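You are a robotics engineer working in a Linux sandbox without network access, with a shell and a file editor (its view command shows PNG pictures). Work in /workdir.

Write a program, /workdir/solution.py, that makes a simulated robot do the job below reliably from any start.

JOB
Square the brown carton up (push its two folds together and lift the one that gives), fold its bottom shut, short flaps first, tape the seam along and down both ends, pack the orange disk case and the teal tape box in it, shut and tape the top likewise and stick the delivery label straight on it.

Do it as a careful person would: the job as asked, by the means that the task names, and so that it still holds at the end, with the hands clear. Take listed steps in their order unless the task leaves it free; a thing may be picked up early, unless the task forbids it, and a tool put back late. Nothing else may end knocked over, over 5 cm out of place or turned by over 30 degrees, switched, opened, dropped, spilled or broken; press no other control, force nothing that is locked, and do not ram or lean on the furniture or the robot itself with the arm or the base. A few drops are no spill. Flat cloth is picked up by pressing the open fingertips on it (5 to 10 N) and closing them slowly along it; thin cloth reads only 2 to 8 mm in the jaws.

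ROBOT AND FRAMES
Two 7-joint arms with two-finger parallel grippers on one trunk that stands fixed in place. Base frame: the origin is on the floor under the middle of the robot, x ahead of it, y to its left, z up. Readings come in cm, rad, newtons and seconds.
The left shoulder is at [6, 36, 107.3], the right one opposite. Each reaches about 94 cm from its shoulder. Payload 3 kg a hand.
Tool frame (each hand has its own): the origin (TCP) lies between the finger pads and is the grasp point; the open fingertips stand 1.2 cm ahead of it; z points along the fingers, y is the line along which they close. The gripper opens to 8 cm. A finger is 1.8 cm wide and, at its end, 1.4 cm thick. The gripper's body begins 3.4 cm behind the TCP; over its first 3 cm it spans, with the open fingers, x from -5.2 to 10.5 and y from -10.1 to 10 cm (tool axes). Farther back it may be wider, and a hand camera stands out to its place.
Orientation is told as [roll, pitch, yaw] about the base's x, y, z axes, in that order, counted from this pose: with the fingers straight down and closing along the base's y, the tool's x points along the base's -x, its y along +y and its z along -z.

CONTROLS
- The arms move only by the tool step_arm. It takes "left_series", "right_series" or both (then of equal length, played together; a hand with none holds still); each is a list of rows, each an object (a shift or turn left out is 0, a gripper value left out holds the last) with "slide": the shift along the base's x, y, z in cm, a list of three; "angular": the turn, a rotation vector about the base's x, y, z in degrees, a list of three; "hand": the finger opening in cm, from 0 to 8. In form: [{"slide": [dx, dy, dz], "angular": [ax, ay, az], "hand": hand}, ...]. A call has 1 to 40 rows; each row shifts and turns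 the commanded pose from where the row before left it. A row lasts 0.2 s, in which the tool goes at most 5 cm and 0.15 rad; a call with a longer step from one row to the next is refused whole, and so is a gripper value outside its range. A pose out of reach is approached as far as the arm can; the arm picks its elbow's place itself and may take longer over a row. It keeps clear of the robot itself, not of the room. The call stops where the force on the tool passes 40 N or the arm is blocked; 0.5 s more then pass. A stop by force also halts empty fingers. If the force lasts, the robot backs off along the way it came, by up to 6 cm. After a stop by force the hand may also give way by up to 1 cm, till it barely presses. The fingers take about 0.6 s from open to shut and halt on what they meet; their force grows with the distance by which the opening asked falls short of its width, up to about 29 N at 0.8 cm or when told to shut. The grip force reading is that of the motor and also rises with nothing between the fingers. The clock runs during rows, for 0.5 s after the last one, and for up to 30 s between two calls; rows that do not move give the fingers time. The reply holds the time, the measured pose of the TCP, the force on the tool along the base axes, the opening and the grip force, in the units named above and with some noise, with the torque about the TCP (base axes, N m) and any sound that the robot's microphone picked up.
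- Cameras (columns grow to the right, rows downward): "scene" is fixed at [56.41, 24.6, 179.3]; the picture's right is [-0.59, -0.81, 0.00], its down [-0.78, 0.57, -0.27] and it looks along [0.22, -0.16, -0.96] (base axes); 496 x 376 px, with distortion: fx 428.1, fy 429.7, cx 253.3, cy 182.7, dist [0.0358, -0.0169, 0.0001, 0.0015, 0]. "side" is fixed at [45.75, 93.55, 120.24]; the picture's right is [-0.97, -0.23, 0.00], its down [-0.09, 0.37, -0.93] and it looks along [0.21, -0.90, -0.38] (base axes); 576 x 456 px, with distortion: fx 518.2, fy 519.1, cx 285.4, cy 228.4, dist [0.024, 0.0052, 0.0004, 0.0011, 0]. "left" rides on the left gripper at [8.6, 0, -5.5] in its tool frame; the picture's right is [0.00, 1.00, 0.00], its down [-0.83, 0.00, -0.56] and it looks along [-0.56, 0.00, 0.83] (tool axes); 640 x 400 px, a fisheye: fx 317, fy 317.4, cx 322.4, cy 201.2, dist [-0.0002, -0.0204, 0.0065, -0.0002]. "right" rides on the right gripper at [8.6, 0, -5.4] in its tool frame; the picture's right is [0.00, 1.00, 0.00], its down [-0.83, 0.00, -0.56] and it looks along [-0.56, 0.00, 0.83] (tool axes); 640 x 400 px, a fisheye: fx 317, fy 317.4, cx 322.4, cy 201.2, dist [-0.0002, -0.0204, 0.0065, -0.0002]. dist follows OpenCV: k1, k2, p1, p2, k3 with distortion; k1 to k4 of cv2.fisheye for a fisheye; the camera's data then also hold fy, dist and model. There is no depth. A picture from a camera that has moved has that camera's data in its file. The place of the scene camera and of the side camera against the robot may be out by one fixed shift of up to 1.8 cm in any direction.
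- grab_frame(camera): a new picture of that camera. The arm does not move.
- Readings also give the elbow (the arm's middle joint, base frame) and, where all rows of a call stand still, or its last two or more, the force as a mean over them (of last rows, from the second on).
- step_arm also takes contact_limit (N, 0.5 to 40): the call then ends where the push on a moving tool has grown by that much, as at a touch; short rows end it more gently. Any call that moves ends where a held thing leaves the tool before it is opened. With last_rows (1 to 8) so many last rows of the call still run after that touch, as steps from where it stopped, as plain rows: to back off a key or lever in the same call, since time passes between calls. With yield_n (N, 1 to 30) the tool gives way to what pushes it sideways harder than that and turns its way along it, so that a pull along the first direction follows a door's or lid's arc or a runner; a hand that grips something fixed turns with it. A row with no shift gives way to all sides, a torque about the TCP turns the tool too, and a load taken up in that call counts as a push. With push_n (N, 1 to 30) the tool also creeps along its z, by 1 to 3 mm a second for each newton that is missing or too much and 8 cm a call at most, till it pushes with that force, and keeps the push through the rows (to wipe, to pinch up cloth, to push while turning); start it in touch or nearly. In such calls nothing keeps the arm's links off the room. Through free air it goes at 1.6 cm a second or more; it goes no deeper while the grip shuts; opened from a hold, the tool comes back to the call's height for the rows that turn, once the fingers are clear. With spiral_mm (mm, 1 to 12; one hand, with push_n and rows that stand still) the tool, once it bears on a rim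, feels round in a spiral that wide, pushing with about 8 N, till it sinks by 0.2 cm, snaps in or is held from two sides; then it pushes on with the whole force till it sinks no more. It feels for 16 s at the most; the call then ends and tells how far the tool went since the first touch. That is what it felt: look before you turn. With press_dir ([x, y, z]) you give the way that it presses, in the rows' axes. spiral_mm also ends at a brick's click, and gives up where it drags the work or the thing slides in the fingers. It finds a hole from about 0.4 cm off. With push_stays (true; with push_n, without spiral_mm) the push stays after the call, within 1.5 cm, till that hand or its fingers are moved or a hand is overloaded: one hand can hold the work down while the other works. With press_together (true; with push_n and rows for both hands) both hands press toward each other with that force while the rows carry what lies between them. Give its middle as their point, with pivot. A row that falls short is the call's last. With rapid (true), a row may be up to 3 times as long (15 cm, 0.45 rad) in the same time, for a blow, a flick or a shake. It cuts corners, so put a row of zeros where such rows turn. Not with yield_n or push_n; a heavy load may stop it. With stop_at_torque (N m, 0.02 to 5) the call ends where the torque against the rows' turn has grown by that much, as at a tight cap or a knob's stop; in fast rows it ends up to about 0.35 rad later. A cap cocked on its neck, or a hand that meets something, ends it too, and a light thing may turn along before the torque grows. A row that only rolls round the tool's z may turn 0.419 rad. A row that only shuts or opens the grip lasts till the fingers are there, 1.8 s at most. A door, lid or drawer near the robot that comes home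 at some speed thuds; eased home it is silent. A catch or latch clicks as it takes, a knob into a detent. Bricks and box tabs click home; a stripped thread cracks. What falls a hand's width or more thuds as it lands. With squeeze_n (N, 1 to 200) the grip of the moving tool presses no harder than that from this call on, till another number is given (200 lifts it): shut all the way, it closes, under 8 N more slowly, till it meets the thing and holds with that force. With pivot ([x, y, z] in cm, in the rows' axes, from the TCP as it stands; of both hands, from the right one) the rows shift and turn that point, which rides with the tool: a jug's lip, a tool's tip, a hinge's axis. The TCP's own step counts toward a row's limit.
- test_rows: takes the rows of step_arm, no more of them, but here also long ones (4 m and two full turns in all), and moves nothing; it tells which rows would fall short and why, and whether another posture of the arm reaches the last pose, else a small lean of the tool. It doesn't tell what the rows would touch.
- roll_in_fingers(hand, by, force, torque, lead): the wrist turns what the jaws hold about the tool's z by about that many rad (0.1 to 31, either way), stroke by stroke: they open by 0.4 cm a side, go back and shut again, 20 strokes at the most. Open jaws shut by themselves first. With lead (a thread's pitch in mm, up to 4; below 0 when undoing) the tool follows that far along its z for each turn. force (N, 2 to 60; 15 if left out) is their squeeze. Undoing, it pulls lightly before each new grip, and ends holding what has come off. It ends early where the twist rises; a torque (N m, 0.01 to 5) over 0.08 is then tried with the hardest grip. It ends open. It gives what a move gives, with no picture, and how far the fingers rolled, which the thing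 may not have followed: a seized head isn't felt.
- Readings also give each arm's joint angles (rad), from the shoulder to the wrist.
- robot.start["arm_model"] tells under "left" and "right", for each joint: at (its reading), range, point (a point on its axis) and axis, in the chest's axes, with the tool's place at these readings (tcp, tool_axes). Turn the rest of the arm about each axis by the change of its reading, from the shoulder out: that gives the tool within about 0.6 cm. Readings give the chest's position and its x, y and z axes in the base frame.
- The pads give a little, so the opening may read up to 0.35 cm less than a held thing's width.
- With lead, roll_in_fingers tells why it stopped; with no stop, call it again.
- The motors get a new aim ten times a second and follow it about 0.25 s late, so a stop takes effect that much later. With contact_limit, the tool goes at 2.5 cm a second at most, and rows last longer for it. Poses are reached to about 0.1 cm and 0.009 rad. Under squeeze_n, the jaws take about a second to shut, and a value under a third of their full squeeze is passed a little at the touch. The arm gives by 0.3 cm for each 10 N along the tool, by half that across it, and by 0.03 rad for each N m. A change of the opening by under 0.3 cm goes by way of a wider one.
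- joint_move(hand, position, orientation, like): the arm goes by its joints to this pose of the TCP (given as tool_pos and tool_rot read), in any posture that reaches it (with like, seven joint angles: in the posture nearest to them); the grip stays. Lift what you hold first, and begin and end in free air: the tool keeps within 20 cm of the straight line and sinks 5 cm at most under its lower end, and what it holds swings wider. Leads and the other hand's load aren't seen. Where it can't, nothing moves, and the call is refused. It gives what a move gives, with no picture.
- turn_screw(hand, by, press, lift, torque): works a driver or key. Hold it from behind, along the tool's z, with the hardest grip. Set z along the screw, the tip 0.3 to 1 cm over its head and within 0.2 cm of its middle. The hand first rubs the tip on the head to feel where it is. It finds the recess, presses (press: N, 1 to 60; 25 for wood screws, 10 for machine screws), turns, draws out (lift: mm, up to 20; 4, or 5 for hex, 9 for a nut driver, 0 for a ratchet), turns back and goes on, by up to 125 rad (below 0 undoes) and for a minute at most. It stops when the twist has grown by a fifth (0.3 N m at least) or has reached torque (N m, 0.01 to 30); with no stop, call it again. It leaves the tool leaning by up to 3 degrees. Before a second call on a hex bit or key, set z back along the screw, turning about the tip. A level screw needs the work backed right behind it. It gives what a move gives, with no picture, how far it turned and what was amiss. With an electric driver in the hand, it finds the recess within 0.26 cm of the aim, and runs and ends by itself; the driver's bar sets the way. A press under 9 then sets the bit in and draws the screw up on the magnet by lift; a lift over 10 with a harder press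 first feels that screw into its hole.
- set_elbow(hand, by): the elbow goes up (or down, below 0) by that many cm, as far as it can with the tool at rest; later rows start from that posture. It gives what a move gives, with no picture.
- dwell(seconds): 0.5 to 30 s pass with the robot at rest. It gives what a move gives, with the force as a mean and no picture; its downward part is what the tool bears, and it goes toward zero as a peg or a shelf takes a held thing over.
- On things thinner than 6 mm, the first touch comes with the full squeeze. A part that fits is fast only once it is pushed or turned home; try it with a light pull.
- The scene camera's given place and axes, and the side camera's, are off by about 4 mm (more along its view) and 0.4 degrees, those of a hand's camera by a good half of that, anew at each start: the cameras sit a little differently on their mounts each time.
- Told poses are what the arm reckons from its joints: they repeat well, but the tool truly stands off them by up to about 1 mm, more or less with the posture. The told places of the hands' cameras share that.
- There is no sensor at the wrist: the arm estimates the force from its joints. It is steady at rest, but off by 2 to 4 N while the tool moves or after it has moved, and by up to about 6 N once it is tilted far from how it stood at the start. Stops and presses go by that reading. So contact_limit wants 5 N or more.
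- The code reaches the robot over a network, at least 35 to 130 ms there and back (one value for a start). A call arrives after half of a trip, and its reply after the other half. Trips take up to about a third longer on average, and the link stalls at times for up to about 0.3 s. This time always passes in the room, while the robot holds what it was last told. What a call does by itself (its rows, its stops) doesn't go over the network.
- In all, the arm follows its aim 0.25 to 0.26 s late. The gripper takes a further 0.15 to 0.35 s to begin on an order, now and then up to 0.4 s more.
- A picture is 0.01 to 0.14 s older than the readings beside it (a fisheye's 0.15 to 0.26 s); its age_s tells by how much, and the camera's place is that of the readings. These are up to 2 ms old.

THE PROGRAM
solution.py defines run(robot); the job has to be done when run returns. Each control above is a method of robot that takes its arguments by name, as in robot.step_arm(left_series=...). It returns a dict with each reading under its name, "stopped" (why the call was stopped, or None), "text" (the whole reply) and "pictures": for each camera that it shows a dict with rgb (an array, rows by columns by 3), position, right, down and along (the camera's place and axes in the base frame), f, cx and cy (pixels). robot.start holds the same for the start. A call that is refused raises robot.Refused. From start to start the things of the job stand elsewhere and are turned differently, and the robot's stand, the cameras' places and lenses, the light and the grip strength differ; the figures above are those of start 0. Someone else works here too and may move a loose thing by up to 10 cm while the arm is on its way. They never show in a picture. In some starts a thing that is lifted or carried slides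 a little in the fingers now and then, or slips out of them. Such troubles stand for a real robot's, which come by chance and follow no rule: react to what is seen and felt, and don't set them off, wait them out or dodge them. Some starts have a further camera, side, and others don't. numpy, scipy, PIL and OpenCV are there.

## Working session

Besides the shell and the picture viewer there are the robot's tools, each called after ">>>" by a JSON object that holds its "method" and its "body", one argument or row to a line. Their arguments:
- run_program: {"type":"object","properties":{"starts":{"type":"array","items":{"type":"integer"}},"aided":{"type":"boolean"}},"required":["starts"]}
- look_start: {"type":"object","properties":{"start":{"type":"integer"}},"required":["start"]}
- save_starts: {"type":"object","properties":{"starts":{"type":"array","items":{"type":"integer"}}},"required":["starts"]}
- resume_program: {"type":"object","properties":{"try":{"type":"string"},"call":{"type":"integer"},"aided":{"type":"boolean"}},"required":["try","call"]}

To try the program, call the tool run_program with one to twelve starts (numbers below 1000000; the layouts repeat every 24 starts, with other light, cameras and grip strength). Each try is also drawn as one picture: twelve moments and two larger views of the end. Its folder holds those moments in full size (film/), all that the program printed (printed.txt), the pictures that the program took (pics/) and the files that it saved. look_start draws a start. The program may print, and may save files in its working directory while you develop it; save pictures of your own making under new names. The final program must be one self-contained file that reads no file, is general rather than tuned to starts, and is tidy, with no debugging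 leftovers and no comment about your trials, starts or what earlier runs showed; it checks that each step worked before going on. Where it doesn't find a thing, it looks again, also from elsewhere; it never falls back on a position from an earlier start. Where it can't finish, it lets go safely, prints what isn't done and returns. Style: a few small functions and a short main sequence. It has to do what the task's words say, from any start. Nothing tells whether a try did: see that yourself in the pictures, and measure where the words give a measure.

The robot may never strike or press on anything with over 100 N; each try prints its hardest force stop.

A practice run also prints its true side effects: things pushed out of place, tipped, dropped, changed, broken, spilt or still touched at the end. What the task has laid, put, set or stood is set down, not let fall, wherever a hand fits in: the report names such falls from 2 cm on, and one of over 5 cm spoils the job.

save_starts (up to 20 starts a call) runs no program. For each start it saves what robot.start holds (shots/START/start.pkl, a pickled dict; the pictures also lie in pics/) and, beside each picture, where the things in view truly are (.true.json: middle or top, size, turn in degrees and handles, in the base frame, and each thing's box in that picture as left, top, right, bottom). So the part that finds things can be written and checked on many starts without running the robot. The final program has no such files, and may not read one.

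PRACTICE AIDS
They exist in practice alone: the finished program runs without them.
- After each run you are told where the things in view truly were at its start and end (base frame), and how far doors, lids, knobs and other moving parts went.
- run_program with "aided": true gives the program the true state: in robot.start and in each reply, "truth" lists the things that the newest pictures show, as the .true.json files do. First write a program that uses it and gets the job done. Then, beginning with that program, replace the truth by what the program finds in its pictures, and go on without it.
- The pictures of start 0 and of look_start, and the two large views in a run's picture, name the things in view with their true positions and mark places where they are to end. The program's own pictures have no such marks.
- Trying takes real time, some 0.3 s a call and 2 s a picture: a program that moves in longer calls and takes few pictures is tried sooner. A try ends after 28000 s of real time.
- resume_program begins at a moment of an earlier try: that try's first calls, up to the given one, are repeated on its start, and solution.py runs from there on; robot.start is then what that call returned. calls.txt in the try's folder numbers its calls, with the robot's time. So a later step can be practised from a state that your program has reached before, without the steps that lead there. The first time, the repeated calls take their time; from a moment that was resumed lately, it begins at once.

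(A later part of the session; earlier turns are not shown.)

View /workdir/runs/051_start57/film.png

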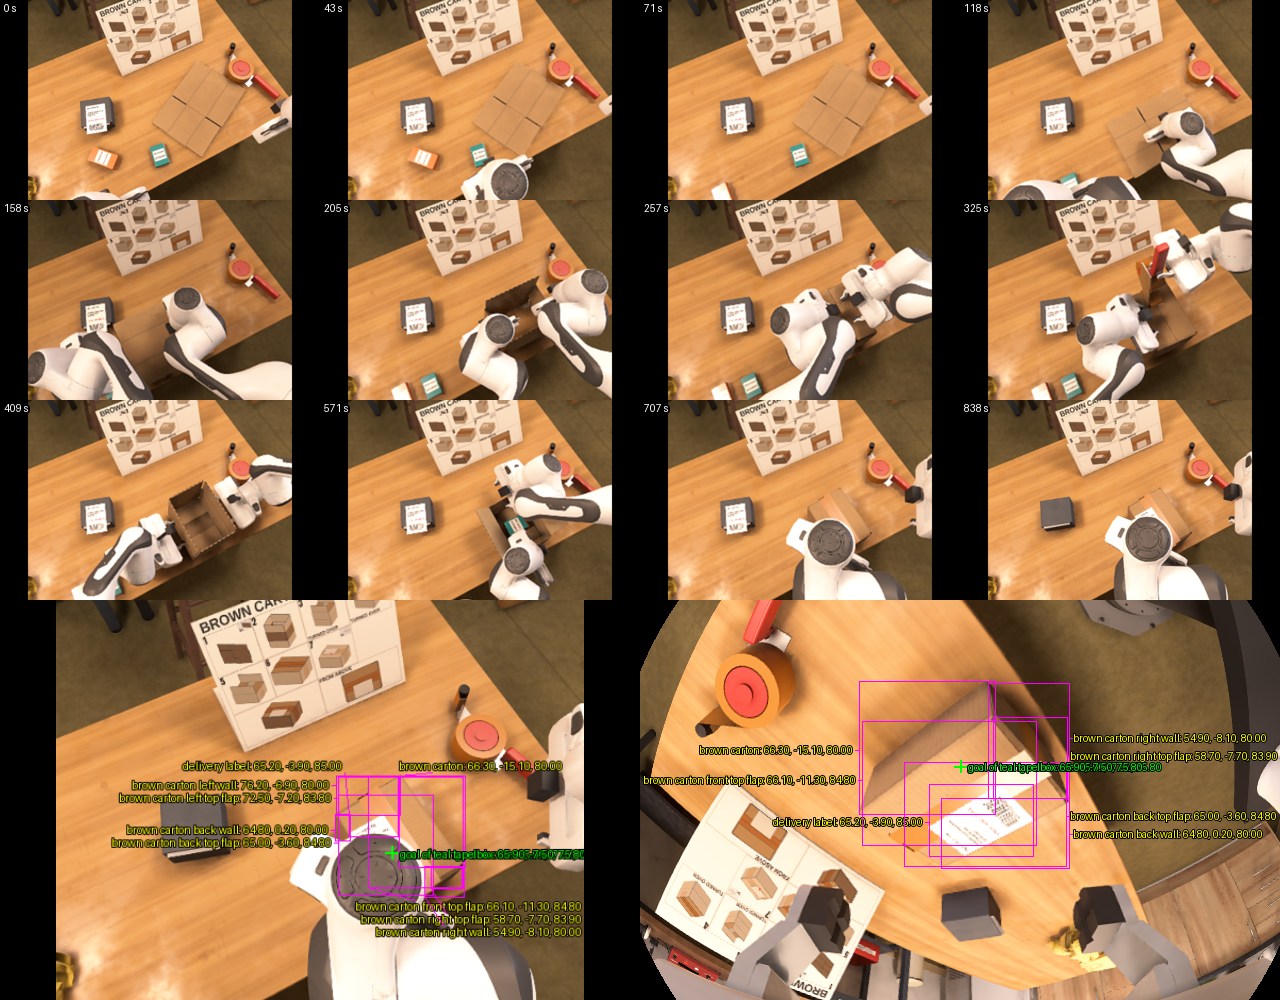

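>>> {"method": "run_program", "body": {
  "starts": [60,61,62,63,64,65,66,67,68,69,70,71],
  "aided": false
}}

```text
start 60: the program ran to its end; ended at 838 s after 381 calls; force stops 0; side effects: none; picture: runs/063_start60/film.png
truly, at the start (base frame, cm): brown carton middle [64.6, -3.0, 75.2], turned -80.0 degrees; orange disk case middle [63.9, 23.9, 76.7], turned 86.0 degrees; brown carton inside top [60.5, -3.7, 82.8], turned -80.0 degrees; teal tape box middle [76.6, 22.1, 76.2], turned -175.0 degrees; delivery label middle [87.5, 20.4, 82.5], turned -106.0 degrees; brown carton back bottom flap middle [58.8, -19.3, 76.1], turned to 0.0 degrees (shut 90.0, open 0.0); brown carton back wall middle [67.3, -17.7, 76.1], turned to 178.0 degrees (shut 90.0, open 0.0); brown carton back top flap middle [75.8, -16.2, 76.1], turned to 0.0 degrees (shut 90.0, open 0.0); brown carton front bottom flap middle [56.1, -4.5, 75.2], turned to 0.0 degrees (shut 90.0, open 0.0); brown carton left bottom flap middle [56.0, -1.5, 75.8], turned to 0.0 degrees (shut 90.0, open 0.0); red tape gun middle [78.9, -41.1, 77.9], turned 13.0 degrees; brown carton left wall middle [64.1, 0.0, 75.8], turned to 2.0 degrees (shut 90.0, open 0.0); brown carton front top flap middle [73.1, -1.4, 75.2], turned to 0.0 degrees (shut 90.0, open 0.0); brown carton left top flap middle [72.2, 1.5, 75.8], turned to 0.0 degrees (shut 90.0, open 0.0)
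truly, at the end (base frame, cm): brown carton middle [65.7, -14.7, 80.0], turned -178.0 degrees; orange disk case middle [65.1, -6.2, 77.0], turned 2.0 degrees; brown carton inside top [65.5, -7.0, 75.8], turned -178.0 degrees; teal tape box middle [65.1, -6.2, 79.9], turned 3.0 degrees; delivery label middle [64.9, -3.8, 85.0], turned -89.0 degrees; brown carton back top flap middle [64.7, -3.2, 84.8], turned to 90.4 degrees (shut 90.0, open 0.0); brown carton front top flap middle [65.6, -10.9, 84.8], turned to 90.4 degrees (shut 90.0, open 0.0); brown carton right top flap middle [58.2, -7.1, 83.8], turned to 99.1 degrees (shut 90.0, open 0.0); brown carton back wall middle [64.5, 0.6, 80.0], turned to 92.6 degrees (shut 90.0, open 0.0); brown carton right wall middle [54.4, -7.4, 80.0], turned to 87.4 degrees (shut 90.0, open 0.0); brown carton left top flap middle [72.0, -7.0, 83.8], turned to 99.2 degrees (shut 90.0, open 0.0); brown carton back bottom flap middle [64.7, -3.2, 75.2], turned to 90.0 degrees (shut 90.0, open 0.0); brown carton front bottom flap middle [65.6, -10.9, 75.2], turned to 90.0 degrees (shut 90.0, open 0.0); brown carton left wall middle [75.8, -6.7, 80.0], turned to 87.4 degrees (shut 90.0, open 0.0); brown carton left bottom flap middle [72.0, -7.0, 75.9], turned to 94.3 degrees (shut 90.0, open 0.0)
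truly, parts that move: brown carton back bottom flap turns from 90 (shut) to 0 (open) degrees: 0 at the start, 0 to 90.5 on the way, 90 at the end; brown carton back wall turns from 90 (shut) to 0 (open) degrees: 178 at the start, 45 to 178 on the way, 92.6 at the end; brown carton back top flap turns from 90 (shut) to 0 (open) degrees: 0 at the start, -97.8 to 90.5 on the way, 90.4 at the end; brown carton front bottom flap turns from 90 (shut) to 0 (open) degrees: 0 at the start, -2 to 90.5 on the way, 90 at the end; brown carton left bottom flap turns from 90 (shut) to 0 (open) degrees: 0 at the start, 0 to 164.2 on the way, 94.3 at the end; brown carton left wall turns from 90 (shut) to 0 (open) degrees: 2 at the start, 2 to 135 on the way, 87.4 at the end; brown carton front top flap turns from 90 (shut) to 0 (open) degrees: 0 at the start, -97.8 to 90.6 on the way, 90.4 at the end; brown carton left top flap turns from 90 (shut) to 0 (open) degrees: 0 at the start, -50.7 to 167.2 on the way, 99.2 at the end

start 61: the program ran to its end; ended at 881 s after 413 calls; force stops 0; side effects: none; picture: runs/063_start61/film.png
truly, at the start (base frame, cm): brown carton middle [73.8, 6.5, 75.2], turned -113.0 degrees; orange disk case middle [62.6, 33.7, 76.7], turned 46.0 degrees; brown carton inside top [69.9, 8.2, 82.8], turned -113.0 degrees; teal tape box middle [76.0, 24.5, 76.2], turned 152.0 degrees; delivery label middle [86.6, 30.5, 82.5], turned -96.0 degrees; brown carton back bottom flap middle [60.1, -4.0, 76.1], turned to 0.0 degrees (shut 90.0, open 0.0); brown carton right bottom flap middle [59.3, -6.9, 75.4], turned to -0.0 degrees (shut 90.0, open 0.0); brown carton back wall middle [68.0, -7.3, 76.1], turned to 178.0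 degrees (shut 90.0, open 0.0); brown carton back top flap middle [76.0, -10.6, 76.1], turned to 0.0 degrees (shut 90.0, open 0.0); brown carton front bottom flap middle [65.9, 9.9, 75.2], turned to 0.0 degrees (shut 90.0, open 0.0); brown carton left bottom flap middle [67.4, 12.5, 75.8], turned to 0.0 degrees (shut 90.0, open 0.0); brown carton left wall middle [75.0, 9.3, 75.8], turned to 2.0 degrees (shut 90.0, open 0.0); brown carton front top flap middle [81.8, 3.2, 75.2], turned to 0.0 degrees (shut 90.0, open 0.0); brown carton left top flap middle [82.6, 6.1, 75.8], turned to 0.0 degrees (shut 90.0, open 0.0); red tape gun middle [78.6, -31.3, 77.9], turned 0.0 degrees
truly, at the end (base frame, cm): brown carton middle [65.0, -10.8, 80.0], turned -179.0 degrees; orange disk case middle [64.5, -2.3, 77.0], turned 0.0 degrees; brown carton inside top [64.9, -3.1, 75.8], turned -179.0 degrees; teal tape box middle [64.4, -2.4, 79.9], turned 1.0 degrees; delivery label middle [64.4, 0.4, 85.0], turned -89.0 degrees; brown carton back top flap middle [64.1, 0.7, 84.8], turned to 90.4 degrees (shut 90.0, open 0.0); brown carton front top flap middle [64.9, -7.0, 84.8], turned to 90.4 degrees (shut 90.0, open 0.0); brown carton right top flap middle [57.6, -3.1, 83.9], turned to 97.4 degrees (shut 90.0, open 0.0); brown carton back wall middle [64.0, 4.5, 80.0], turned to 92.6 degrees (shut 90.0, open 0.0); brown carton right wall middle [53.8, -3.4, 80.0], turned to 87.4 degrees (shut 90.0, open 0.0); brown carton left top flap middle [71.4, -3.1, 83.9], turned to 98.0 degrees (shut 90.0, open 0.0); brown carton right bottom flap middle [57.6, -3.1, 75.8], turned to 93.9 degrees (shut 90.0, open 0.0); brown carton back bottom flap middle [64.1, 0.7, 75.2], turned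 to 90.0 degrees (shut 90.0, open 0.0); brown carton front bottom flap middle [64.9, -7.0, 75.2], turned to 90.0 degrees (shut 90.0, open 0.0); brown carton left wall middle [75.2, -2.9, 80.0], turned to 87.4 degrees (shut 90.0, open 0.0); brown carton left bottom flap middle [71.4, -3.1, 75.8], turned to 93.6 degrees (shut 90.0, open 0.0)
truly, parts that move: brown carton back bottom flap turns from 90 (shut) to 0 (open) degrees: 0 at the start, 0 to 90.5 on the way, 90 at the end; brown carton right bottom flap turns from 90 (shut) to 0 (open) degrees: -0 at the start, -0 to 163.8 on the way, 93.9 at the end; brown carton back wall turns from 90 (shut) to 0 (open) degrees: 178 at the start, 45 to 178 on the way, 92.6 at the end; brown carton back top flap turns from 90 (shut) to 0 (open) degrees: 0 at the start, -99.6 to 90.5 on the way, 90.4 at the end; brown carton front bottom flap turns from 90 (shut) to 0 (open) degrees: 0 at the start, -2 to 90.5 on the way, 90 at the end; brown carton left bottom flap turns from 90 (shut) to 0 (open) degrees: 0 at the start, 0 to 162.9 on the way, 93.6 at the end; brown carton left wall turns from 90 (shut) to 0 (open) degrees: 2 at the start, 2 to 135 on the way, 87.4 at the end; brown carton front top flap turns from 90 (shut) to 0 (open) degrees: 0 at the start, -97.8 to 90.5 on the way, 90.4 at the end

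start 62: the program ran to its end; ended at 894 s after 337 calls; force stops 1, the hardest at 47 N; side effects: none; picture: runs/063_start62/film.png
truly, at the start (base frame, cm): brown carton middle [70.3, -3.3, 75.2], turned -100.0 degrees; orange disk case middle [57.4, 18.0, 76.7], turned -9.0 degrees; brown carton inside top [66.2, -2.5, 82.8], turned -100.0 degrees; teal tape box middle [70.2, 26.7, 76.2], turned 119.0 degrees; delivery label middle [89.5, 17.5, 82.5], turned -90.0 degrees; brown carton back bottom flap middle [59.2, -16.5, 76.1], turned to 0.0 degrees (shut 90.0, open 0.0); brown carton right bottom flap middle [59.0, -19.5, 75.4], turned to -0.0 degrees (shut 90.0, open 0.0); brown carton back wall middle [67.7, -18.0, 76.1], turned to 178.0 degrees (shut 90.0, open 0.0); brown carton front bottom flap middle [61.8, -1.8, 75.2], turned to 0.0 degrees (shut 90.0, open 0.0); brown carton left bottom flap middle [62.7, 1.1, 75.8], turned to 0.0 degrees (shut 90.0, open 0.0); brown carton left wall middle [70.9, -0.3, 75.8], turned to 2.0 degrees (shut 90.0, open 0.0); brown carton back top flap middle [76.2, -19.6, 76.1], turned to 0.0 degrees (shut 90.0, open 0.0); brown carton front top flap middle [78.8, -4.8, 75.2], turned to 0.0 degrees (shut 90.0, open 0.0); brown carton left top flap middle [79.0, -1.8, 75.8], turned to 0.0 degrees (shut 90.0, open 0.0)
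truly, at the end (base frame, cm): brown carton middle [64.8, -13.4, 87.4], turned 5.0 degrees; orange disk case middle [59.9, 33.1, 76.7], turned -88.0 degrees; brown carton inside top [64.2, -5.7, 91.6], turned 5.0 degrees; teal tape box middle [60.0, 43.4, 76.2], turned 92.0 degrees; delivery label middle [89.5, 17.5, 82.5], turned -90.0 degrees; brown carton front bottom flap middle [64.6, -10.3, 94.5], turned to 53.5 degrees (shut 90.0, open 0.0); brown carton left bottom flap middle [57.4, -6.3, 91.4], turned to 97.1 degrees (shut 90.0, open 0.0); brown carton back bottom flap middle [64.0, -1.1, 94.5], turned to 53.7 degrees (shut 90.0, open 0.0); brown carton left wall middle [53.7, -6.6, 87.4], turned to 89.1 degrees (shut 90.0, open 0.0); brown carton back wall middle [63.8, 1.9, 87.4], turned to 90.9 degrees (shut 90.0, open 0.0); brown carton right bottom flap middle [71.2, -5.1, 91.4], turned to 96.7 degrees (shut 90.0, open 0.0); brown carton left top flap middle [53.7, -6.6, 79.2], turned to -0.0 degrees (shut 90.0, open 0.0)
truly, parts that move: brown carton back bottom flap turns from 90 (shut) to 0 (open) degrees: 0 at the start, 0 to 91.2 on the way, 53.7 at the end; brown carton right bottom flap turns from 90 (shut) to 0 (open) degrees: -0 at the start, -0 to 163.2 on the way, 96.7 at the end; brown carton back wall turns from 90 (shut) to 0 (open) degrees: 178 at the start, 45 to 178 on the way, 90.9 at the end; brown carton front bottom flap turns from 90 (shut) to 0 (open) degrees: 0 at the start, -2 to 90.7 on the way, 53.5 at the end; brown carton left bottom flap turns from 90 (shut) to 0 (open) degrees: 0 at the start, 0 to 163.7 on the way, 97.1 at the end; brown carton left wall turns from 90 (shut) to 0 (open) degrees: 2 at the start, 2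 to 135 on the way, 89.1 at the end; brown carton back top flap turns from 90 (shut) to 0 (open) degrees: 0 at the start, -1.4 to 12.2 on the way, 1.9 at the end; brown carton front top flap turns from 90 (shut) to 0 (open) degrees: 0 at the start, -10.7 to 2.8 on the way, 0.1 at the end
tape_seam: stopped in row 7 (left hand): the force on the tool passed its limit at 47 N (the readings are from after the stop); the commanded pose is now the measured one
tape_seam: stopped in row 15 (right hand): the held thing left the tool; the commanded pose is now the measured one
Stopped: the tape gun is not to be seen. Not done: tape the bottom, pack the case and the tape box, fold the top shut, tape the top, stick the label on.

start 63: the program ran to its end; ended at 857 s after 391 calls; force stops 0; side effects: none; picture: runs/063_start63/film.png
truly, at the start (base frame, cm): brown carton middle [70.5, -3.5, 75.2], turned -90.0 degrees; orange disk case middle [76.6, 13.6, 76.7], turned -176.0 degrees; brown carton inside top [66.3, -3.5, 82.8], turned -90.0 degrees; teal tape box middle [74.0, 24.4, 76.2], turned -96.0 degrees; delivery label middle [89.5, 17.5, 82.5], turned -90.0 degrees; brown carton back wall middle [70.5, -18.5, 76.1], turned to 178.0 degrees (shut 90.0, open 0.0); brown carton back bottom flap middle [61.9, -18.5, 76.1], turned to 0.0 degrees (shut 90.0, open 0.0); brown carton right wall middle [70.5, -21.5, 75.4], turned to 2.0 degrees (shut 90.0, open 0.0); brown carton right bottom flap middle [62.3, -21.5, 75.4], turned to -0.0 degrees (shut 90.0, open 0.0); brown carton back top flap middle [79.1, -18.5, 76.1], turned to 0.0 degrees (shut 90.0, open 0.0); brown carton right top flap middle [78.7, -21.5, 75.4], turned to -0.0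 degrees (shut 90.0, open 0.0); brown carton front bottom flap middle [61.9, -3.5, 75.2], turned to 0.0 degrees (shut 90.0, open 0.0); brown carton left wall middle [70.5, -0.5, 75.8], turned to 2.0 degrees (shut 90.0, open 0.0); brown carton left bottom flap middle [62.3, -0.5, 75.8], turned to 0.0 degrees (shut 90.0, open 0.0); brown carton front top flap middle [79.1, -3.5, 75.2], turned to 0.0 degrees (shut 90.0, open 0.0); brown carton left top flap middle [78.7, -0.5, 75.8], turned to 0.0 degrees (shut 90.0, open 0.0)
truly, at the end (base frame, cm): brown carton middle [65.4, -14.8, 80.0], turned 179.0 degrees; orange disk case middle [65.1, -6.2, 77.2], turned -2.0 degrees; brown carton inside top [65.5, -7.2, 75.8], turned 179.0 degrees; teal tape box middle [65.2, -6.1, 80.1], turned 178.0 degrees; delivery label middle [65.1, -3.5, 85.0], turned -91.0 degrees; brown carton back top flap middle [65.0, -3.3, 84.8], turned to 90.4 degrees (shut 90.0, open 0.0); brown carton front top flap middle [65.4, -11.0, 84.8], turned to 90.4 degrees (shut 90.0, open 0.0); brown carton right top flap middle [58.3, -6.8, 83.9], turned to 97.2 degrees (shut 90.0, open 0.0); brown carton back wall middle [65.0, 0.5, 80.0], turned to 92.6 degrees (shut 90.0, open 0.0); brown carton right wall middle [54.5, -6.9, 80.0], turned to 87.4 degrees (shut 90.0, open 0.0); brown carton left top flap middle [72.1, -7.4, 83.8], turned to 98.9 degrees (shut 90.0, open 0.0); brown carton right bottom flap middle [58.3, -6.8, 75.9], turned to 94.3 degrees (shut 90.0, open 0.0); brown carton back bottom flap middle [65.0, -3.3, 75.2], turned to 90.0 degrees (shut 90.0, open 0.0); brown carton front bottom flap middle [65.4, -11.0, 75.2], turned to 90.0 degrees (shut 90.0, open 0.0); brown carton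 left wall middle [75.9, -7.3, 80.0], turned to 87.4 degrees (shut 90.0, open 0.0); brown carton left bottom flap middle [72.1, -7.4, 75.5], turned to 89.7 degrees (shut 90.0, open 0.0)
truly, parts that move: brown carton back wall turns from 90 (shut) to 0 (open) degrees: 178 at the start, 45 to 178 on the way, 92.6 at the end; brown carton back bottom flap turns from 90 (shut) to 0 (open) degrees: 0 at the start, 0 to 90.5 on the way, 90 at the end; brown carton right wall turns from 90 (shut) to 0 (open) degrees: 2 at the start, 2 to 135 on the way, 87.4 at the end; brown carton right bottom flap turns from 90 (shut) to 0 (open) degrees: -0 at the start, -0 to 165.1 on the way, 94.3 at the end; brown carton back top flap turns from 90 (shut) to 0 (open) degrees: 0 at the start, -98.9 to 90.5 on the way, 90.4 at the end; brown carton right top flap turns from 90 (shut) to 0 (open) degrees: -0 at the start, -52.4 to 163.9 on the way, 97.2 at the end; brown carton front bottom flap turns from 90 (shut) to 0 (open) degrees: 0 at the start, -2 to 90.5 on the way, 90 at the end; brown carton left wall turns from 90 (shut) to 0 (open) degrees: 2 at the start, 2 to 135 on the way, 87.4 at the end

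start 64: the program ran to its end; ended at 839 s after 393 calls; force stops 0; side effects: none; picture: runs/063_start64/film.png
truly, at the start (base frame, cm): brown carton middle [63.8, 9.0, 75.2], turned -66.0 degrees; orange disk case middle [64.0, 29.7, 76.7], turned -107.0 degrees; brown carton inside top [59.9, 7.3, 82.8], turned -66.0 degrees; teal tape box middle [77.6, 29.5, 76.2], turned -90.0 degrees; delivery label middle [89.9, 26.0, 82.5], turned -102.0 degrees; brown carton back bottom flap middle [62.1, -8.2, 76.1], turned to 0.0 degrees (shut 90.0, open 0.0); brown carton right bottom flap middle [63.7, -10.8, 75.4], turned to -0.0 degrees (shut 90.0, open 0.0); brown carton back wall middle [69.9, -4.6, 76.1], turned to 178.0 degrees (shut 90.0, open 0.0); brown carton right wall middle [71.2, -7.4, 75.4], turned to 2.0 degrees (shut 90.0, open 0.0); red tape gun middle [70.3, -30.7, 77.9], turned 3.0 degrees; brown carton right top flap middle [78.7, -4.0, 75.4], turned to -0.0 degrees (shut 90.0, open 0.0); brown carton back top flap middle [77.8, -1.1, 76.1], turned to 0.0 degrees (shut 90.0, open 0.0); brown carton front bottom flap middle [55.9, 5.5, 75.2], turned to 0.0 degrees (shut 90.0, open 0.0); brown carton left bottom flap middle [55.0, 8.4, 75.8], turned to 0.0 degrees (shut 90.0, open 0.0); brown carton left wall middle [62.5, 11.8, 75.8], turned to 2.0 degrees (shut 90.0, open 0.0); brown carton front top flap middle [71.6, 12.6, 75.2], turned to 0.0 degrees (shut 90.0, open 0.0)
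truly, at the end (base frame, cm): brown carton middle [66.2, -9.9, 80.0], turned -179.0 degrees; orange disk case middle [65.6, -1.2, 77.0], turned -179.0 degrees; brown carton inside top [66.0, -2.3, 75.8], turned -179.0 degrees; teal tape box middle [65.7, -1.4, 79.9], turned -179.0 degrees; delivery label middle [65.0, 1.2, 85.0], turned -89.0 degrees; brown carton back top flap middle [65.3, 1.6, 84.8], turned to 90.4 degrees (shut 90.0, open 0.0); brown carton front top flap middle [66.1, -6.1, 84.8], turned to 90.4 degrees (shut 90.0, open 0.0); brown carton right top flap middle [58.8, -2.3, 83.9], turned to 97.4 degrees (shut 90.0, open 0.0); brown carton back wall middle [65.2, 5.4, 80.0], turned to 92.6 degrees (shut 90.0, open 0.0); brown carton right wall middle [55.0, -2.5, 80.0], turned to 87.4 degrees (shut 90.0, open 0.0); brown carton left top flap middle [72.6, -2.3, 83.9], turned to 97.9 degrees (shut 90.0, open 0.0); brown carton right bottom flap middle [58.8, -2.3, 75.9], turned to 94.5 degrees (shut 90.0, open 0.0); brown carton back bottom flap middle [65.3, 1.6, 75.2], turned to 90.0 degrees (shut 90.0, open 0.0); brown carton front bottom flap middle [66.1, -6.1, 75.2], turned to 90.0 degrees (shut 90.0, open 0.0); red tape gun middle [70.5, -30.4, 77.9], turned 4.0 degrees; brown carton left wall middle [76.3, -2.0, 80.0], turned to 87.4 degrees (shut 90.0, open 0.0)
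truly, parts that move: brown carton back bottom flap turns from 90 (shut) to 0 (open) degrees: 0 at the start, 0 to 90.5 on the way, 90 at the end; brown carton right bottom flap turns from 90 (shut) to 0 (open) degrees: -0 at the start, -0 to 164.6 on the way, 94.5 at the end; brown carton back wall turns from 90 (shut) to 0 (open) degrees: 178 at the start, 45.8 to 178 on the way, 92.6 at the end; brown carton right wall turns from 90 (shut) to 0 (open) degrees: 2 at the start, 2 to 134.2 on the way, 87.4 at the end; brown carton right top flap turns from 90 (shut) to 0 (open) degrees: -0 at the start, -52.2 to 164.2 on the way, 97.4 at the end; brown carton back top flap turns from 90 (shut) to 0 (open) degrees: 0 at the start, -99.2 to 90.5 on the way, 90.4 at the end; brown carton front bottom flap turns from 90 (shut) to 0 (open) degrees: 0 at the start, -2.1 to 90.5 on the way, 90 at the end; brown carton left bottom flap turns from 90 (shut) to 0 (open) degrees: 0 at the start, 0 to 164 on the way, 94.4 at the end
slide: the fingertips met nothing

start 65: the program ran to its end; ended at 657 s after 283 calls; force stops 1, the hardest at 42 N; side effects: none; picture: runs/063_start65/film.png
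truly, at the start (base frame, cm): brown carton middle [68.8, -5.9, 75.2], turned -74.0 degrees; orange disk case middle [60.8, 19.7, 76.7], turned 65.0 degrees; brown carton inside top [64.8, -7.1, 82.8], turned -74.0 degrees; teal tape box middle [72.9, 20.8, 76.2], turned -98.0 degrees; delivery label middle [87.1, 14.7, 82.5], turned -123.0 degrees; brown carton left bottom flap middle [60.0, -5.3, 75.8], turned to 0.0 degrees (shut 90.0, open 0.0); brown carton front bottom flap middle [60.5, -8.3, 75.2], turned to 0.0 degrees (shut 90.0, open 0.0); brown carton back bottom flap middle [64.7, -22.7, 76.1], turned to 0.0 degrees (shut 90.0, open 0.0); brown carton left wall middle [68.0, -3.0, 75.8], turned to 2.0 degrees (shut 90.0, open 0.0); brown carton right bottom flap middle [66.0, -25.5, 75.4], turned to -0.0 degrees (shut 90.0, open 0.0); brown carton back wall middle [73.0, -20.3, 76.1], turned to 178.0 degrees (shut 90.0, open 0.0); brown carton right wall middle [73.9, -23.2, 75.4], turned to 2.0 degrees (shut 90.0, open 0.0); brown carton left top flap middle [75.9, -0.7, 75.8], turned to 0.0 degrees (shut 90.0, open 0.0); brown carton front top flap middle [77.1, -3.5, 75.2], turned to 0.0 degrees (shut 90.0, open 0.0); brown carton back top flap middle [81.3, -17.8, 76.1], turned to 0.0 degrees (shut 90.0, open 0.0); red tape gun middle [76.6, -39.8, 77.9], turned 8.0 degrees
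truly, at the end (base frame, cm): brown carton middle [63.2, -12.3, 87.4], turned -9.0 degrees; orange disk case middle [59.8, 41.9, 76.7], turned 90.0 degrees; brown carton inside top [64.3, -4.7, 91.6], turned -9.0 degrees; teal tape box middle [59.8, 31.3, 76.2], turned -91.0 degrees; delivery label middle [87.1, 14.7, 82.5], turned -123.0 degrees; brown carton back bottom flap middle [64.9, -0.2, 94.4], turned to 55.0 degrees (shut 90.0, open 0.0); brown carton front bottom flap middle [63.5, -9.8, 95.0], turned to 42.6 degrees (shut 90.0, open 0.0); brown carton left bottom flap middle [57.4, -3.7, 91.3], turned to 97.5 degrees (shut 90.0, open 0.0); brown carton left wall middle [53.7, -3.1, 87.4], turned to 90.3 degrees (shut 90.0, open 0.0); brown carton back wall middle [65.4, 2.9, 87.4], turned to 89.7 degrees (shut 90.0, open 0.0); brown carton right bottom flap middle [71.1, -5.8, 91.4], turned to 96.8 degrees (shut 90.0, open 0.0); brown carton left top flap middle [53.7, -3.1, 79.2], turned to -0.0 degrees (shut 90.0, open 0.0); brown carton right wall middle [74.8, -6.3, 87.4], turned to 90.3 degrees (shut 90.0, open 0.0); brown carton back top flap middle [65.4, 2.7, 78.8], turned to 2.0 degrees (shut 90.0, open 0.0); brown carton front top flap middle [63.1, -12.4, 78.8], turned to -0.7 degrees (shut 90.0, open 0.0)
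truly, parts that move: brown carton left bottom flap turns from 90 (shut) to 0 (open) degrees: 0 at the start, 0 to 163.9 on the way, 97.5 at the end; brown carton front bottom flap turns from 90 (shut) to 0 (open) degrees: 0 at the start, -2 to 90.6 on the way, 42.6 at the end; brown carton back bottom flap turns from 90 (shut) to 0 (open) degrees: 0 at the start, 0 to 93.9 on the way, 55 at the end; brown carton left wall turns from 90 (shut) to 0 (open) degrees: 2 at the start, 2 to 135 on the way, 90.3 at the end; brown carton right bottom flap turns from 90 (shut) to 0 (open) degrees: -0 at the start, -0 to 162.9 on the way, 96.8 at the end; brown carton back wall turns from 90 (shut) to 0 (open) degrees: 178 at the start, 45 to 178 on the way, 89.7 at the end; brown carton right wall turns from 90 (shut) to 0 (open) degrees: 2 at the start, 2 to 135 on the way, 90.3 at the end; brown carton left top flap turns from 90 (shut) to 0 (open) degrees: 0 at the start, 0 to 0 on the way, -0 at the end
tape_seam: stopped in row 6 (left hand): the force on the tool passed its limit at 42 N (the readings are from after the stop); the commanded pose is now the measured one
Stopped: the seam is not taped from end to end. Not done: tape the bottom, pack the case and the tape box, fold the top shut, tape the top, stick the label on.

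start 66: the program ran to its end; ended at 1020 s after 475 calls; force stops 2, the hardest at 42 N; side effects: none; picture: runs/063_start66/film.png
truly, at the start (base frame, cm): brown carton middle [65.9, -9.1, 75.2], turned -80.0 degrees; orange disk case middle [74.2, 8.9, 76.7], turned 116.0 degrees; brown carton inside top [61.8, -9.8, 82.8], turned -80.0 degrees; teal tape box middle [68.0, 22.8, 76.2], turned -166.0 degrees; delivery label middle [91.4, 7.6, 82.5], turned -76.0 degrees; brown carton back wall middle [68.6, -23.8, 76.1], turned to 178.0 degrees (shut 90.0, open 0.0); brown carton back bottom flap middle [60.1, -25.4, 76.1], turned to 0.0 degrees (shut 90.0, open 0.0); brown carton right bottom flap middle [61.0, -28.3, 75.4], turned to -0.0 degrees (shut 90.0, open 0.0); brown carton back top flap middle [77.1, -22.3, 76.1], turned to 0.0 degrees (shut 90.0, open 0.0); brown carton front bottom flap middle [57.4, -10.6, 75.2], turned to 0.0 degrees (shut 90.0, open 0.0); brown carton left wall middle [65.4, -6.1, 75.8], turned to 2.0 degrees (shut 90.0, open 0.0); brown carton left bottom flap middle [57.3, -7.6, 75.8], turned to 0.0 degrees (shut 90.0, open 0.0); brown carton front top flap middle [74.4, -7.5, 75.2], turned to 0.0 degrees (shut 90.0, open 0.0); brown carton left top flap middle [73.5, -4.6, 75.8], turned to 0.0 degrees (shut 90.0, open 0.0); red tape gun middle [87.7, -41.7, 77.9], turned 1.0 degrees; label feeder middle [93.9, 8.2, 78.7], turned -76.0 degrees
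truly, at the end (base frame, cm): brown carton middle [67.3, -13.0, 80.0], turned -179.0 degrees; orange disk case middle [66.8, -4.4, 77.1], turned 2.0 degrees; brown carton inside top [67.2, -5.3, 75.8], turned -179.0 degrees; teal tape box middle [66.8, -4.4, 80.0], turned 2.0 degrees; delivery label middle [91.4, 7.6, 82.5], turned -76.0 degrees; brown carton front top flap middle [67.3, -13.4, 88.6], turned to -5.8 degrees (shut 90.0, open 0.0); brown carton back top flap middle [66.5, -0.6, 87.2], turned to 50.3 degrees (shut 90.0, open 0.0); brown carton right top flap middle [60.0, -5.2, 83.9], turned to 98.5 degrees (shut 90.0, open 0.0); brown carton back wall middle [66.5, 2.4, 80.0], turned to 92.6 degrees (shut 90.0, open 0.0); brown carton right wall middle [56.2, -5.4, 80.0], turned to 87.4 degrees (shut 90.0, open 0.0); brown carton left top flap middle [73.8, -5.4, 83.9], turned to 98.0 degrees (shut 90.0, open 0.0); brown carton right bottom flap middle [60.0, -5.2, 75.9], turned to 94.4 degrees (shut 90.0, open 0.0); brown carton back bottom flap middle [66.5, -1.5, 75.2], turned to 89.9 degrees (shut 90.0, open 0.0); brown carton front bottom flap middle [67.3, -9.2, 75.2], turned to 89.9 degrees (shut 90.0, open 0.0); brown carton left wall middle [77.6, -5.2, 80.0], turned to 87.4 degrees (shut 90.0, open 0.0); brown carton left bottom flap middle [73.8, -5.4, 75.6], turned to 89.9 degrees (shut 90.0, open 0.0)
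truly, parts that move: brown carton back wall turns from 90 (shut) to 0 (open) degrees: 178 at the start, 45.1 to 178 on the way, 92.6 at the end; brown carton back bottom flap turns from 90 (shut) to 0 (open) degrees: 0 at the start, 0 to 90.5 on the way, 89.9 at the end; brown carton right bottom flap turns from 90 (shut) to 0 (open) degrees: -0 at the start, -0 to 165.5 on the way, 94.4 at the end; brown carton back top flap turns from 90 (shut) to 0 (open) degrees: 0 at the start, -98.8 to 90.6 on the way, 50.3 at the end; brown carton front bottom flap turns from 90 (shut) to 0 (open) degrees: 0 at the start, -2 to 90.5 on the way, 89.9 at the end; brown carton left wall turns from 90 (shut) to 0 (open) degrees: 2 at the start, 2 to 134.9 on the way, 87.4 at the end; brown carton left bottom flap turns from 90 (shut) to 0 (open) degrees: 0 at the start, 0 to 163.7 on the way, 89.9 at the end; brown carton front top flap turns from 90 (shut) to 0 (open) degrees: 0 at the start, -97.7 to 90.5 on the way, -5.8 at the end
tape_seam: stopped in row 1 (right hand): the held thing left the tool; the commanded pose is now the measured one
tape_seam: stopped in row 6 (left hand): the force on the tool passed its limit at 42 N (the readings are from after the stop); the commanded pose is now the measured one
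tape_seam: stopped in row 6 (left hand): the force on the tool passed its limit at 41 N (the readings are from after the stop); the commanded pose is now the measured one
Stopped: the seam is not taped from end to end. Not done: tape the top, stick the label on.

start 67: the program ran to its end; ended at 854 s after 382 calls; force stops 0; side effects: none; picture: runs/063_start67/film.png
truly, at the start (base frame, cm): brown carton middle [69.7, 8.1, 75.2], turned -106.0 degrees; orange disk case middle [59.4, 28.9, 76.7], turned 31.0 degrees; brown carton inside top [65.7, 9.2, 82.8], turned -106.0 degrees; teal tape box middle [71.1, 27.8, 76.2], turned 166.0 degrees; delivery label middle [85.9, 36.7, 82.5], turned -118.0 degrees; brown carton right bottom flap middle [57.0, -7.0, 75.4], turned to -0.0 degrees (shut 90.0, open 0.0); brown carton back bottom flap middle [57.4, -4.0, 76.1], turned to 0.0 degrees (shut 90.0, open 0.0); brown carton back wall middle [65.7, -6.3, 76.1], turned to 178.0 degrees (shut 90.0, open 0.0); brown carton back top flap middle [74.1, -8.6, 76.1], turned to 0.0 degrees (shut 90.0, open 0.0); brown carton front bottom flap middle [61.4, 10.4, 75.2], turned to 0.0 degrees (shut 90.0, open 0.0); brown carton left bottom flap middle [62.6, 13.2, 75.8], turned to 0.0 degrees (shut 90.0, open 0.0); brown carton left wall middle [70.5, 11.0, 75.8], turned to 2.0 degrees (shut 90.0, open 0.0); brown carton front top flap middle [78.1, 5.8, 75.2], turned to 0.0 degrees (shut 90.0, open 0.0); red tape gun middle [78.4, -28.6, 77.9], turned -4.0 degrees; brown carton left top flap middle [78.5, 8.8, 75.8], turned to 0.0 degrees (shut 90.0, open 0.0); label feeder middle [88.2, 35.5, 78.7], turned -118.0 degrees
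truly, at the end (base frame, cm): brown carton middle [65.6, -7.0, 80.0], turned -177.0 degrees; orange disk case middle [64.9, 1.6, 77.2], turned 3.0 degrees; brown carton inside top [65.2, 0.6, 75.8], turned -177.0 degrees; teal tape box middle [64.7, 1.4, 80.1], turned 3.0 degrees; delivery label middle [64.8, 4.0, 85.0], turned -87.0 degrees; brown carton back top flap middle [64.3, 4.5, 84.8], turned to 90.3 degrees (shut 90.0, open 0.0); brown carton front top flap middle [65.4, -3.2, 84.8], turned to 90.5 degrees (shut 90.0, open 0.0); brown carton right top flap middle [58.0, 0.4, 84.0], turned to 96.0 degrees (shut 90.0, open 0.0); brown carton back wall middle [64.1, 8.3, 80.0], turned to 92.6 degrees (shut 90.0, open 0.0); brown carton right wall middle [54.2, 0.1, 80.0], turned to 87.4 degrees (shut 90.0, open 0.0); brown carton left top flap middle [71.8, 0.9, 83.6], turned to 101.8 degrees (shut 90.0, open 0.0); brown carton right bottom flap middle [58.0, 0.4, 75.9], turned to 94.3 degrees (shut 90.0, open 0.0); brown carton back bottom flap middle [64.3, 4.5, 75.2], turned to 90.0 degrees (shut 90.0, open 0.0); brown carton front bottom flap middle [65.4, -3.2, 75.2], turned to 90.0 degrees (shut 90.0, open 0.0); brown carton left wall middle [75.5, 1.2, 80.0], turned to 87.4 degrees (shut 90.0, open 0.0); brown carton left bottom flap middle [71.7, 0.8, 75.5], turned to 89.7 degrees (shut 90.0, open 0.0)
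truly, parts that move: brown carton right bottom flap turns from 90 (shut) to 0 (open) degrees: -0 at the start, -0 to 165 on the way, 94.3 at the end; brown carton back bottom flap turns from 90 (shut) to 0 (open) degrees: 0 at the start, 0 to 90.5 on the way, 90 at the end; brown carton back wall turns from 90 (shut) to 0 (open) degrees: 178 at the start, 45 to 178 on the way, 92.6 at the end; brown carton back top flap turns from 90 (shut) to 0 (open) degrees: 0 at the start, -99.5 to 90.5 on the way, 90.3 at the end; brown carton front bottom flap turns from 90 (shut) to 0 (open) degrees: 0 at the start, -2 to 90.5 on the way, 90 at the end; brown carton left bottom flap turns from 90 (shut) to 0 (open) degrees: 0 at the start, 0 to 163.5 on the way, 89.7 at the end; brown carton left wall turns from 90 (shut) to 0 (open) degrees: 2 at the start, 2 to 135 on the way, 87.4 at the end; brown carton front top flap turns from 90 (shut) to 0 (open) degrees: 0 at the start, -99.1 to 90.6 on the way, 90.5 at the end

start 68: the program ran to its end; ended at 937 s after 450 calls; force stops 0; side effects: none; picture: runs/063_start68/film.png
truly, at the start (base frame, cm): brown carton middle [71.7, -6.6, 75.2], turned -89.0 degrees; orange disk case middle [61.3, 18.3, 76.7], turned -102.0 degrees; brown carton inside top [67.5, -6.7, 82.8], turned -89.0 degrees; teal tape box middle [78.7, 15.6, 76.2], turned 64.0 degrees; delivery label middle [91.0, 8.7, 82.5], turned -69.0 degrees; brown carton back bottom flap middle [63.3, -21.7, 76.1], turned to 0.0 degrees (shut 90.0, open 0.0); brown carton right bottom flap middle [63.7, -24.7, 75.4], turned to -0.0 degrees (shut 90.0, open 0.0); brown carton back wall middle [71.9, -21.6, 76.1], turned to 178.0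 degrees (shut 90.0, open 0.0); brown carton right wall middle [72.0, -24.6, 75.4], turned to 2.0 degrees (shut 90.0, open 0.0); brown carton front bottom flap middle [63.0, -6.7, 75.2], turned to 0.0 degrees (shut 90.0, open 0.0); red tape gun middle [70.9, -39.5, 77.9], turned 7.0 degrees; brown carton left bottom flap middle [63.4, -3.7, 75.8], turned to 0.0 degrees (shut 90.0, open 0.0); brown carton back top flap middle [80.6, -21.4, 76.1], turned to 0.0 degrees (shut 90.0, open 0.0); brown carton left wall middle [71.6, -3.6, 75.8], turned to 2.0 degrees (shut 90.0, open 0.0); brown carton left top flap middle [79.9, -3.4, 75.8], turned to 0.0 degrees (shut 90.0, open 0.0); brown carton front top flap middle [80.3, -6.4, 75.2], turned to 0.0 degrees (shut 90.0, open 0.0)
truly, at the end (base frame, cm): brown carton middle [65.5, -19.0, 80.0], turned 179.0 degrees; orange disk case middle [65.2, -10.3, 77.1], turned 179.0 degrees; brown carton inside top [65.6, -11.4, 75.8], turned 179.0 degrees; teal tape box middle [65.1, -10.4, 80.0], turned 0.0 degrees; delivery label middle [65.2, -7.6, 85.0], turned -90.0 degrees; brown carton back top flap middle [64.9, -7.5, 84.8], turned to 90.3 degrees (shut 90.0, open 0.0); brown carton front top flap middle [65.5, -15.2, 84.8], turned to 90.4 degrees (shut 90.0, open 0.0); brown carton right top flap middle [58.3, -11.1, 84.0], turned to 96.6 degrees (shut 90.0, open 0.0); brown carton back wall middle [65.0, -3.7, 80.0], turned to 92.6 degrees (shut 90.0, open 0.0); brown carton right wall middle [54.5, -11.2, 80.0], turned to 87.4 degrees (shut 90.0, open 0.0); brown carton left top flap middle [72.2, -11.6, 83.8], turned to 99.4 degrees (shut 90.0, open 0.0); brown carton right bottom flap middle [58.4, -11.1, 75.8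], turned to 93.9 degrees (shut 90.0, open 0.0); brown carton back bottom flap middle [64.9, -7.5, 75.2], turned to 89.9 degrees (shut 90.0, open 0.0); brown carton front bottom flap middle [65.5, -15.2, 75.2], turned to 89.9 degrees (shut 90.0, open 0.0); brown carton left wall middle [75.9, -11.4, 80.0], turned to 87.4 degrees (shut 90.0, open 0.0); red tape gun middle [71.2, -39.3, 77.9], turned 8.0 degrees
truly, parts that move: brown carton back bottom flap turns from 90 (shut) to 0 (open) degrees: 0 at the start, 0 to 90.5 on the way, 89.9 at the end; brown carton right bottom flap turns from 90 (shut) to 0 (open) degrees: -0 at the start, -0 to 164.3 on the way, 93.9 at the end; brown carton back wall turns from 90 (shut) to 0 (open) degrees: 178 at the start, 45 to 178 on the way, 92.6 at the end; brown carton right wall turns from 90 (shut) to 0 (open) degrees: 2 at the start, 2 to 135 on the way, 87.4 at the end; brown carton front bottom flap turns from 90 (shut) to 0 (open) degrees: 0 at the start, -2 to 90.5 on the way, 89.9 at the end; brown carton left bottom flap turns from 90 (shut) to 0 (open) degrees: 0 at the start, 0 to 164.1 on the way, 89.7 at the end; brown carton back top flap turns from 90 (shut) to 0 (open) degrees: 0 at the start, -98.9 to 90.5 on the way, 90.3 at the end; brown carton left wall turns from 90 (shut) to 0 (open) degrees: 2 at the start, 2 to 135 on the way, 87.4 at the end
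slide: the fingertips met nothing
put_in: stopped in row 13 (left hand): the held thing left the tool; the commanded pose is now the measured one

start 69: the program ran to its end; ended at 855 s after 390 calls; force stops 0; side effects: none; picture: runs/063_start69/film.png
truly, at the start (base frame, cm): brown carton middle [66.6, -15.0, 75.2], turned -98.0 degrees; orange disk case middle [65.6, 4.2, 76.7], turned 127.0 degrees; brown carton inside top [62.4, -14.4, 82.8], turned -98.0 degrees; teal tape box middle [60.5, 16.9, 76.2], turned 28.0 degrees; delivery label middle [89.7, 13.7, 82.5], turned -119.0 degrees; brown carton back bottom flap middle [55.9, -28.6, 76.1], turned to 0.0 degrees (shut 90.0, open 0.0); brown carton front bottom flap middle [58.1, -13.8, 75.2], turned to 0.0 degrees (shut 90.0, open 0.0); brown carton left bottom flap middle [58.9, -10.9, 75.8], turned to 0.0 degrees (shut 90.0, open 0.0); brown carton right bottom flap middle [55.9, -31.7, 75.4], turned to -0.0 degrees (shut 90.0, open 0.0); brown carton back wall middle [64.4, -29.9, 76.1], turned to 178.0 degrees (shut 90.0, open 0.0); label feeder middle [92.0, 12.5, 78.7], turned -119.0 degrees; brown carton left wall middle [67.0, -12.1, 75.8], turned to 2.0 degrees (shut 90.0, open 0.0); brown carton back top flap middle [73.0, -31.1, 76.1], turned to 0.0 degrees (shut 90.0, open 0.0); brown carton left top flap middle [75.2, -13.2, 75.8], turned to 0.0 degrees (shut 90.0, open 0.0); brown carton front top flap middle [75.2, -16.3, 75.2], turned to 0.0 degrees (shut 90.0, open 0.0)
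truly, at the end (base frame, cm): brown carton middle [65.6, -14.9, 80.0], turned -180.0 degrees; orange disk case middle [65.2, -6.4, 77.0], turned 0.0 degrees; brown carton inside top [65.6, -7.2, 75.8], turned -180.0 degrees; teal tape box middle [65.4, -6.2, 79.9], turned -179.0 degrees; delivery label middle [65.3, -3.5, 85.0], turned -90.0 degrees; brown carton back top flap middle [64.9, -3.4, 84.8], turned to 90.4 degrees (shut 90.0, open 0.0); brown carton front top flap middle [65.6, -11.1, 84.8], turned to 90.5 degrees (shut 90.0, open 0.0); brown carton right top flap middle [58.3, -7.1, 83.9], turned to 97.2 degrees (shut 90.0, open 0.0); brown carton back wall middle [64.9, 0.4, 80.0], turned to 92.6 degrees (shut 90.0, open 0.0); brown carton right wall middle [54.6, -7.3, 80.0], turned to 87.4 degrees (shut 90.0, open 0.0); brown carton left top flap middle [72.2, -7.4, 83.8], turned to 99.7 degrees (shut 90.0, open 0.0); brown carton right bottom flap middle [58.4, -7.1, 75.9], turned to 94.9 degrees (shut 90.0, open 0.0); brown carton back bottom flap middle [64.9, -3.4, 75.2], turned to 90.0 degrees (shut 90.0, open 0.0); brown carton front bottom flap middle [65.6, -11.1, 75.2], turned to 90.0 degrees (shut 90.0, open 0.0); brown carton left wall middle [75.9, -7.2, 80.0], turned to 87.4 degrees (shut 90.0, open 0.0); brown carton left bottom flap middle [72.1, -7.4, 75.8], turned to 94.1 degrees (shut 90.0, open 0.0)
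truly, parts that move: brown carton back bottom flap turns from 90 (shut) to 0 (open) degrees: 0 at the start, 0 to 90.5 on the way, 90 at the end; brown carton front bottom flap turns from 90 (shut) to 0 (open) degrees: 0 at the start, -2 to 90.5 on the way, 90 at the end; brown carton left bottom flap turns from 90 (shut) to 0 (open) degrees: 0 at the start, 0 to 163.3 on the way, 94.1 at the end; brown carton right bottom flap turns from 90 (shut) to 0 (open) degrees: -0 at the start, -0 to 165.3 on the way, 94.9 at the end; brown carton back wall turns from 90 (shut) to 0 (open) degrees: 178 at the start, 45 to 178 on the way, 92.6 at the end; brown carton left wall turns from 90 (shut) to 0 (open) degrees: 2 at the start, 2 to 135 on the way, 87.4 at the end; brown carton back top flap turns from 90 (shut) to 0 (open) degrees: 0 at the start, -98.5 to 90.5 on the way, 90.4 at the end; brown carton left top flap turns from 90 (shut) to 0 (open) degrees: 0 at the start, -48.4 to 167.8 on the way, 99.7 at the end

start 70: the program ran to its end; ended at 871 s after 390 calls; force stops 0; side effects: none; picture: runs/063_start70/film.png
truly, at the start (base frame, cm): brown carton middle [73.5, -9.1, 75.2], turned -97.0 degrees; orange disk case middle [78.3, 14.6, 76.7], turned -92.0 degrees; brown carton inside top [69.3, -8.5, 82.8], turned -97.0 degrees; teal tape box middle [60.0, 9.9, 76.2], turned 11.0 degrees; delivery label middle [90.8, 11.6, 82.5], turned -115.0 degrees; brown carton back bottom flap middle [63.0, -22.9, 76.1], turned to 0.0 degrees (shut 90.0, open 0.0); brown carton right bottom flap middle [63.1, -25.9, 75.4], turned to -0.0 degrees (shut 90.0, open 0.0); brown carton back wall middle [71.6, -23.9, 76.1], turned to 178.0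 degrees (shut 90.0, open 0.0); brown carton back top flap middle [80.2, -25.0, 76.1], turned to 0.0 degrees (shut 90.0, open 0.0); brown carton front bottom flap middle [64.9, -8.0, 75.2], turned to 0.0 degrees (shut 90.0, open 0.0); red tape gun middle [72.5, -42.1, 77.9], turned 2.0 degrees; brown carton left bottom flap middle [65.7, -5.1, 75.8], turned to 0.0 degrees (shut 90.0, open 0.0); brown carton left wall middle [73.8, -6.1, 75.8], turned to 2.0 degrees (shut 90.0, open 0.0); brown carton front top flap middle [82.0, -10.1, 75.2], turned to 0.0 degrees (shut 90.0, open 0.0); brown carton left top flap middle [82.0, -7.1, 75.8], turned to 0.0 degrees (shut 90.0, open 0.0)
truly, at the end (base frame, cm): brown carton middle [65.6, -14.7, 80.0], turned -180.0 degrees; orange disk case middle [65.1, -6.2, 77.0], turned -180.0 degrees; brown carton inside top [65.6, -7.1, 75.8], turned -180.0 degrees; teal tape box middle [65.1, -6.1, 79.9], turned -180.0 degrees; delivery label middle [65.0, -3.5, 85.0], turned -89.0 degrees; brown carton back top flap middle [64.9, -3.2, 84.8], turned to 90.5 degrees (shut 90.0, open 0.0); brown carton front top flap middle [65.6, -10.9, 84.8], turned to 90.4 degrees (shut 90.0, open 0.0); brown carton right top flap middle [58.3, -7.0, 83.7], turned to 100.9 degrees (shut 90.0, open 0.0); brown carton back wall middle [64.8, 0.6, 80.0], turned to 92.6 degrees (shut 90.0, open 0.0); brown carton right wall middle [54.6, -7.2, 80.0], turned to 87.4 degrees (shut 90.0, open 0.0); brown carton left top flap middle [72.2, -7.2, 83.9], turned to 98.3 degrees (shut 90.0, open 0.0); brown carton right bottom flap middle [58.4, -7.0, 75.8], turned to 93.8 degrees (shut 90.0, open 0.0); brown carton back bottom flap middle [64.9, -3.2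, 75.2], turned to 90.0 degrees (shut 90.0, open 0.0); brown carton front bottom flap middle [65.6, -10.9, 75.2], turned to 90.0 degrees (shut 90.0, open 0.0); brown carton left wall middle [75.9, -7.0, 80.0], turned to 87.4 degrees (shut 90.0, open 0.0); brown carton left bottom flap middle [72.1, -7.2, 75.8], turned to 94.0 degrees (shut 90.0, open 0.0)
truly, parts that move: brown carton back bottom flap turns from 90 (shut) to 0 (open) degrees: 0 at the start, 0 to 90.5 on the way, 90 at the end; brown carton right bottom flap turns from 90 (shut) to 0 (open) degrees: -0 at the start, -0 to 163.5 on the way, 93.8 at the end; brown carton back wall turns from 90 (shut) to 0 (open) degrees: 178 at the start, 45 to 178 on the way, 92.6 at the end; brown carton back top flap turns from 90 (shut) to 0 (open) degrees: 0 at the start, -99.2 to 90.6 on the way, 90.5 at the end; brown carton front bottom flap turns from 90 (shut) to 0 (open) degrees: 0 at the start, -2 to 90.5 on the way, 90 at the end; brown carton left bottom flap turns from 90 (shut) to 0 (open) degrees: 0 at the start, 0 to 163.9 on the way, 94 at the end; brown carton left wall turns from 90 (shut) to 0 (open) degrees: 2 at the start, 2 to 135 on the way, 87.4 at the end; brown carton front top flap turns from 90 (shut) to 0 (open) degrees: 0 at the start, -98.3 to 90.6 on the way, 90.4 at the end

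start 71: the program ran to its end; ended at 902 s after 430 calls; force stops 0; side effects: none; picture: runs/063_start71/film.png
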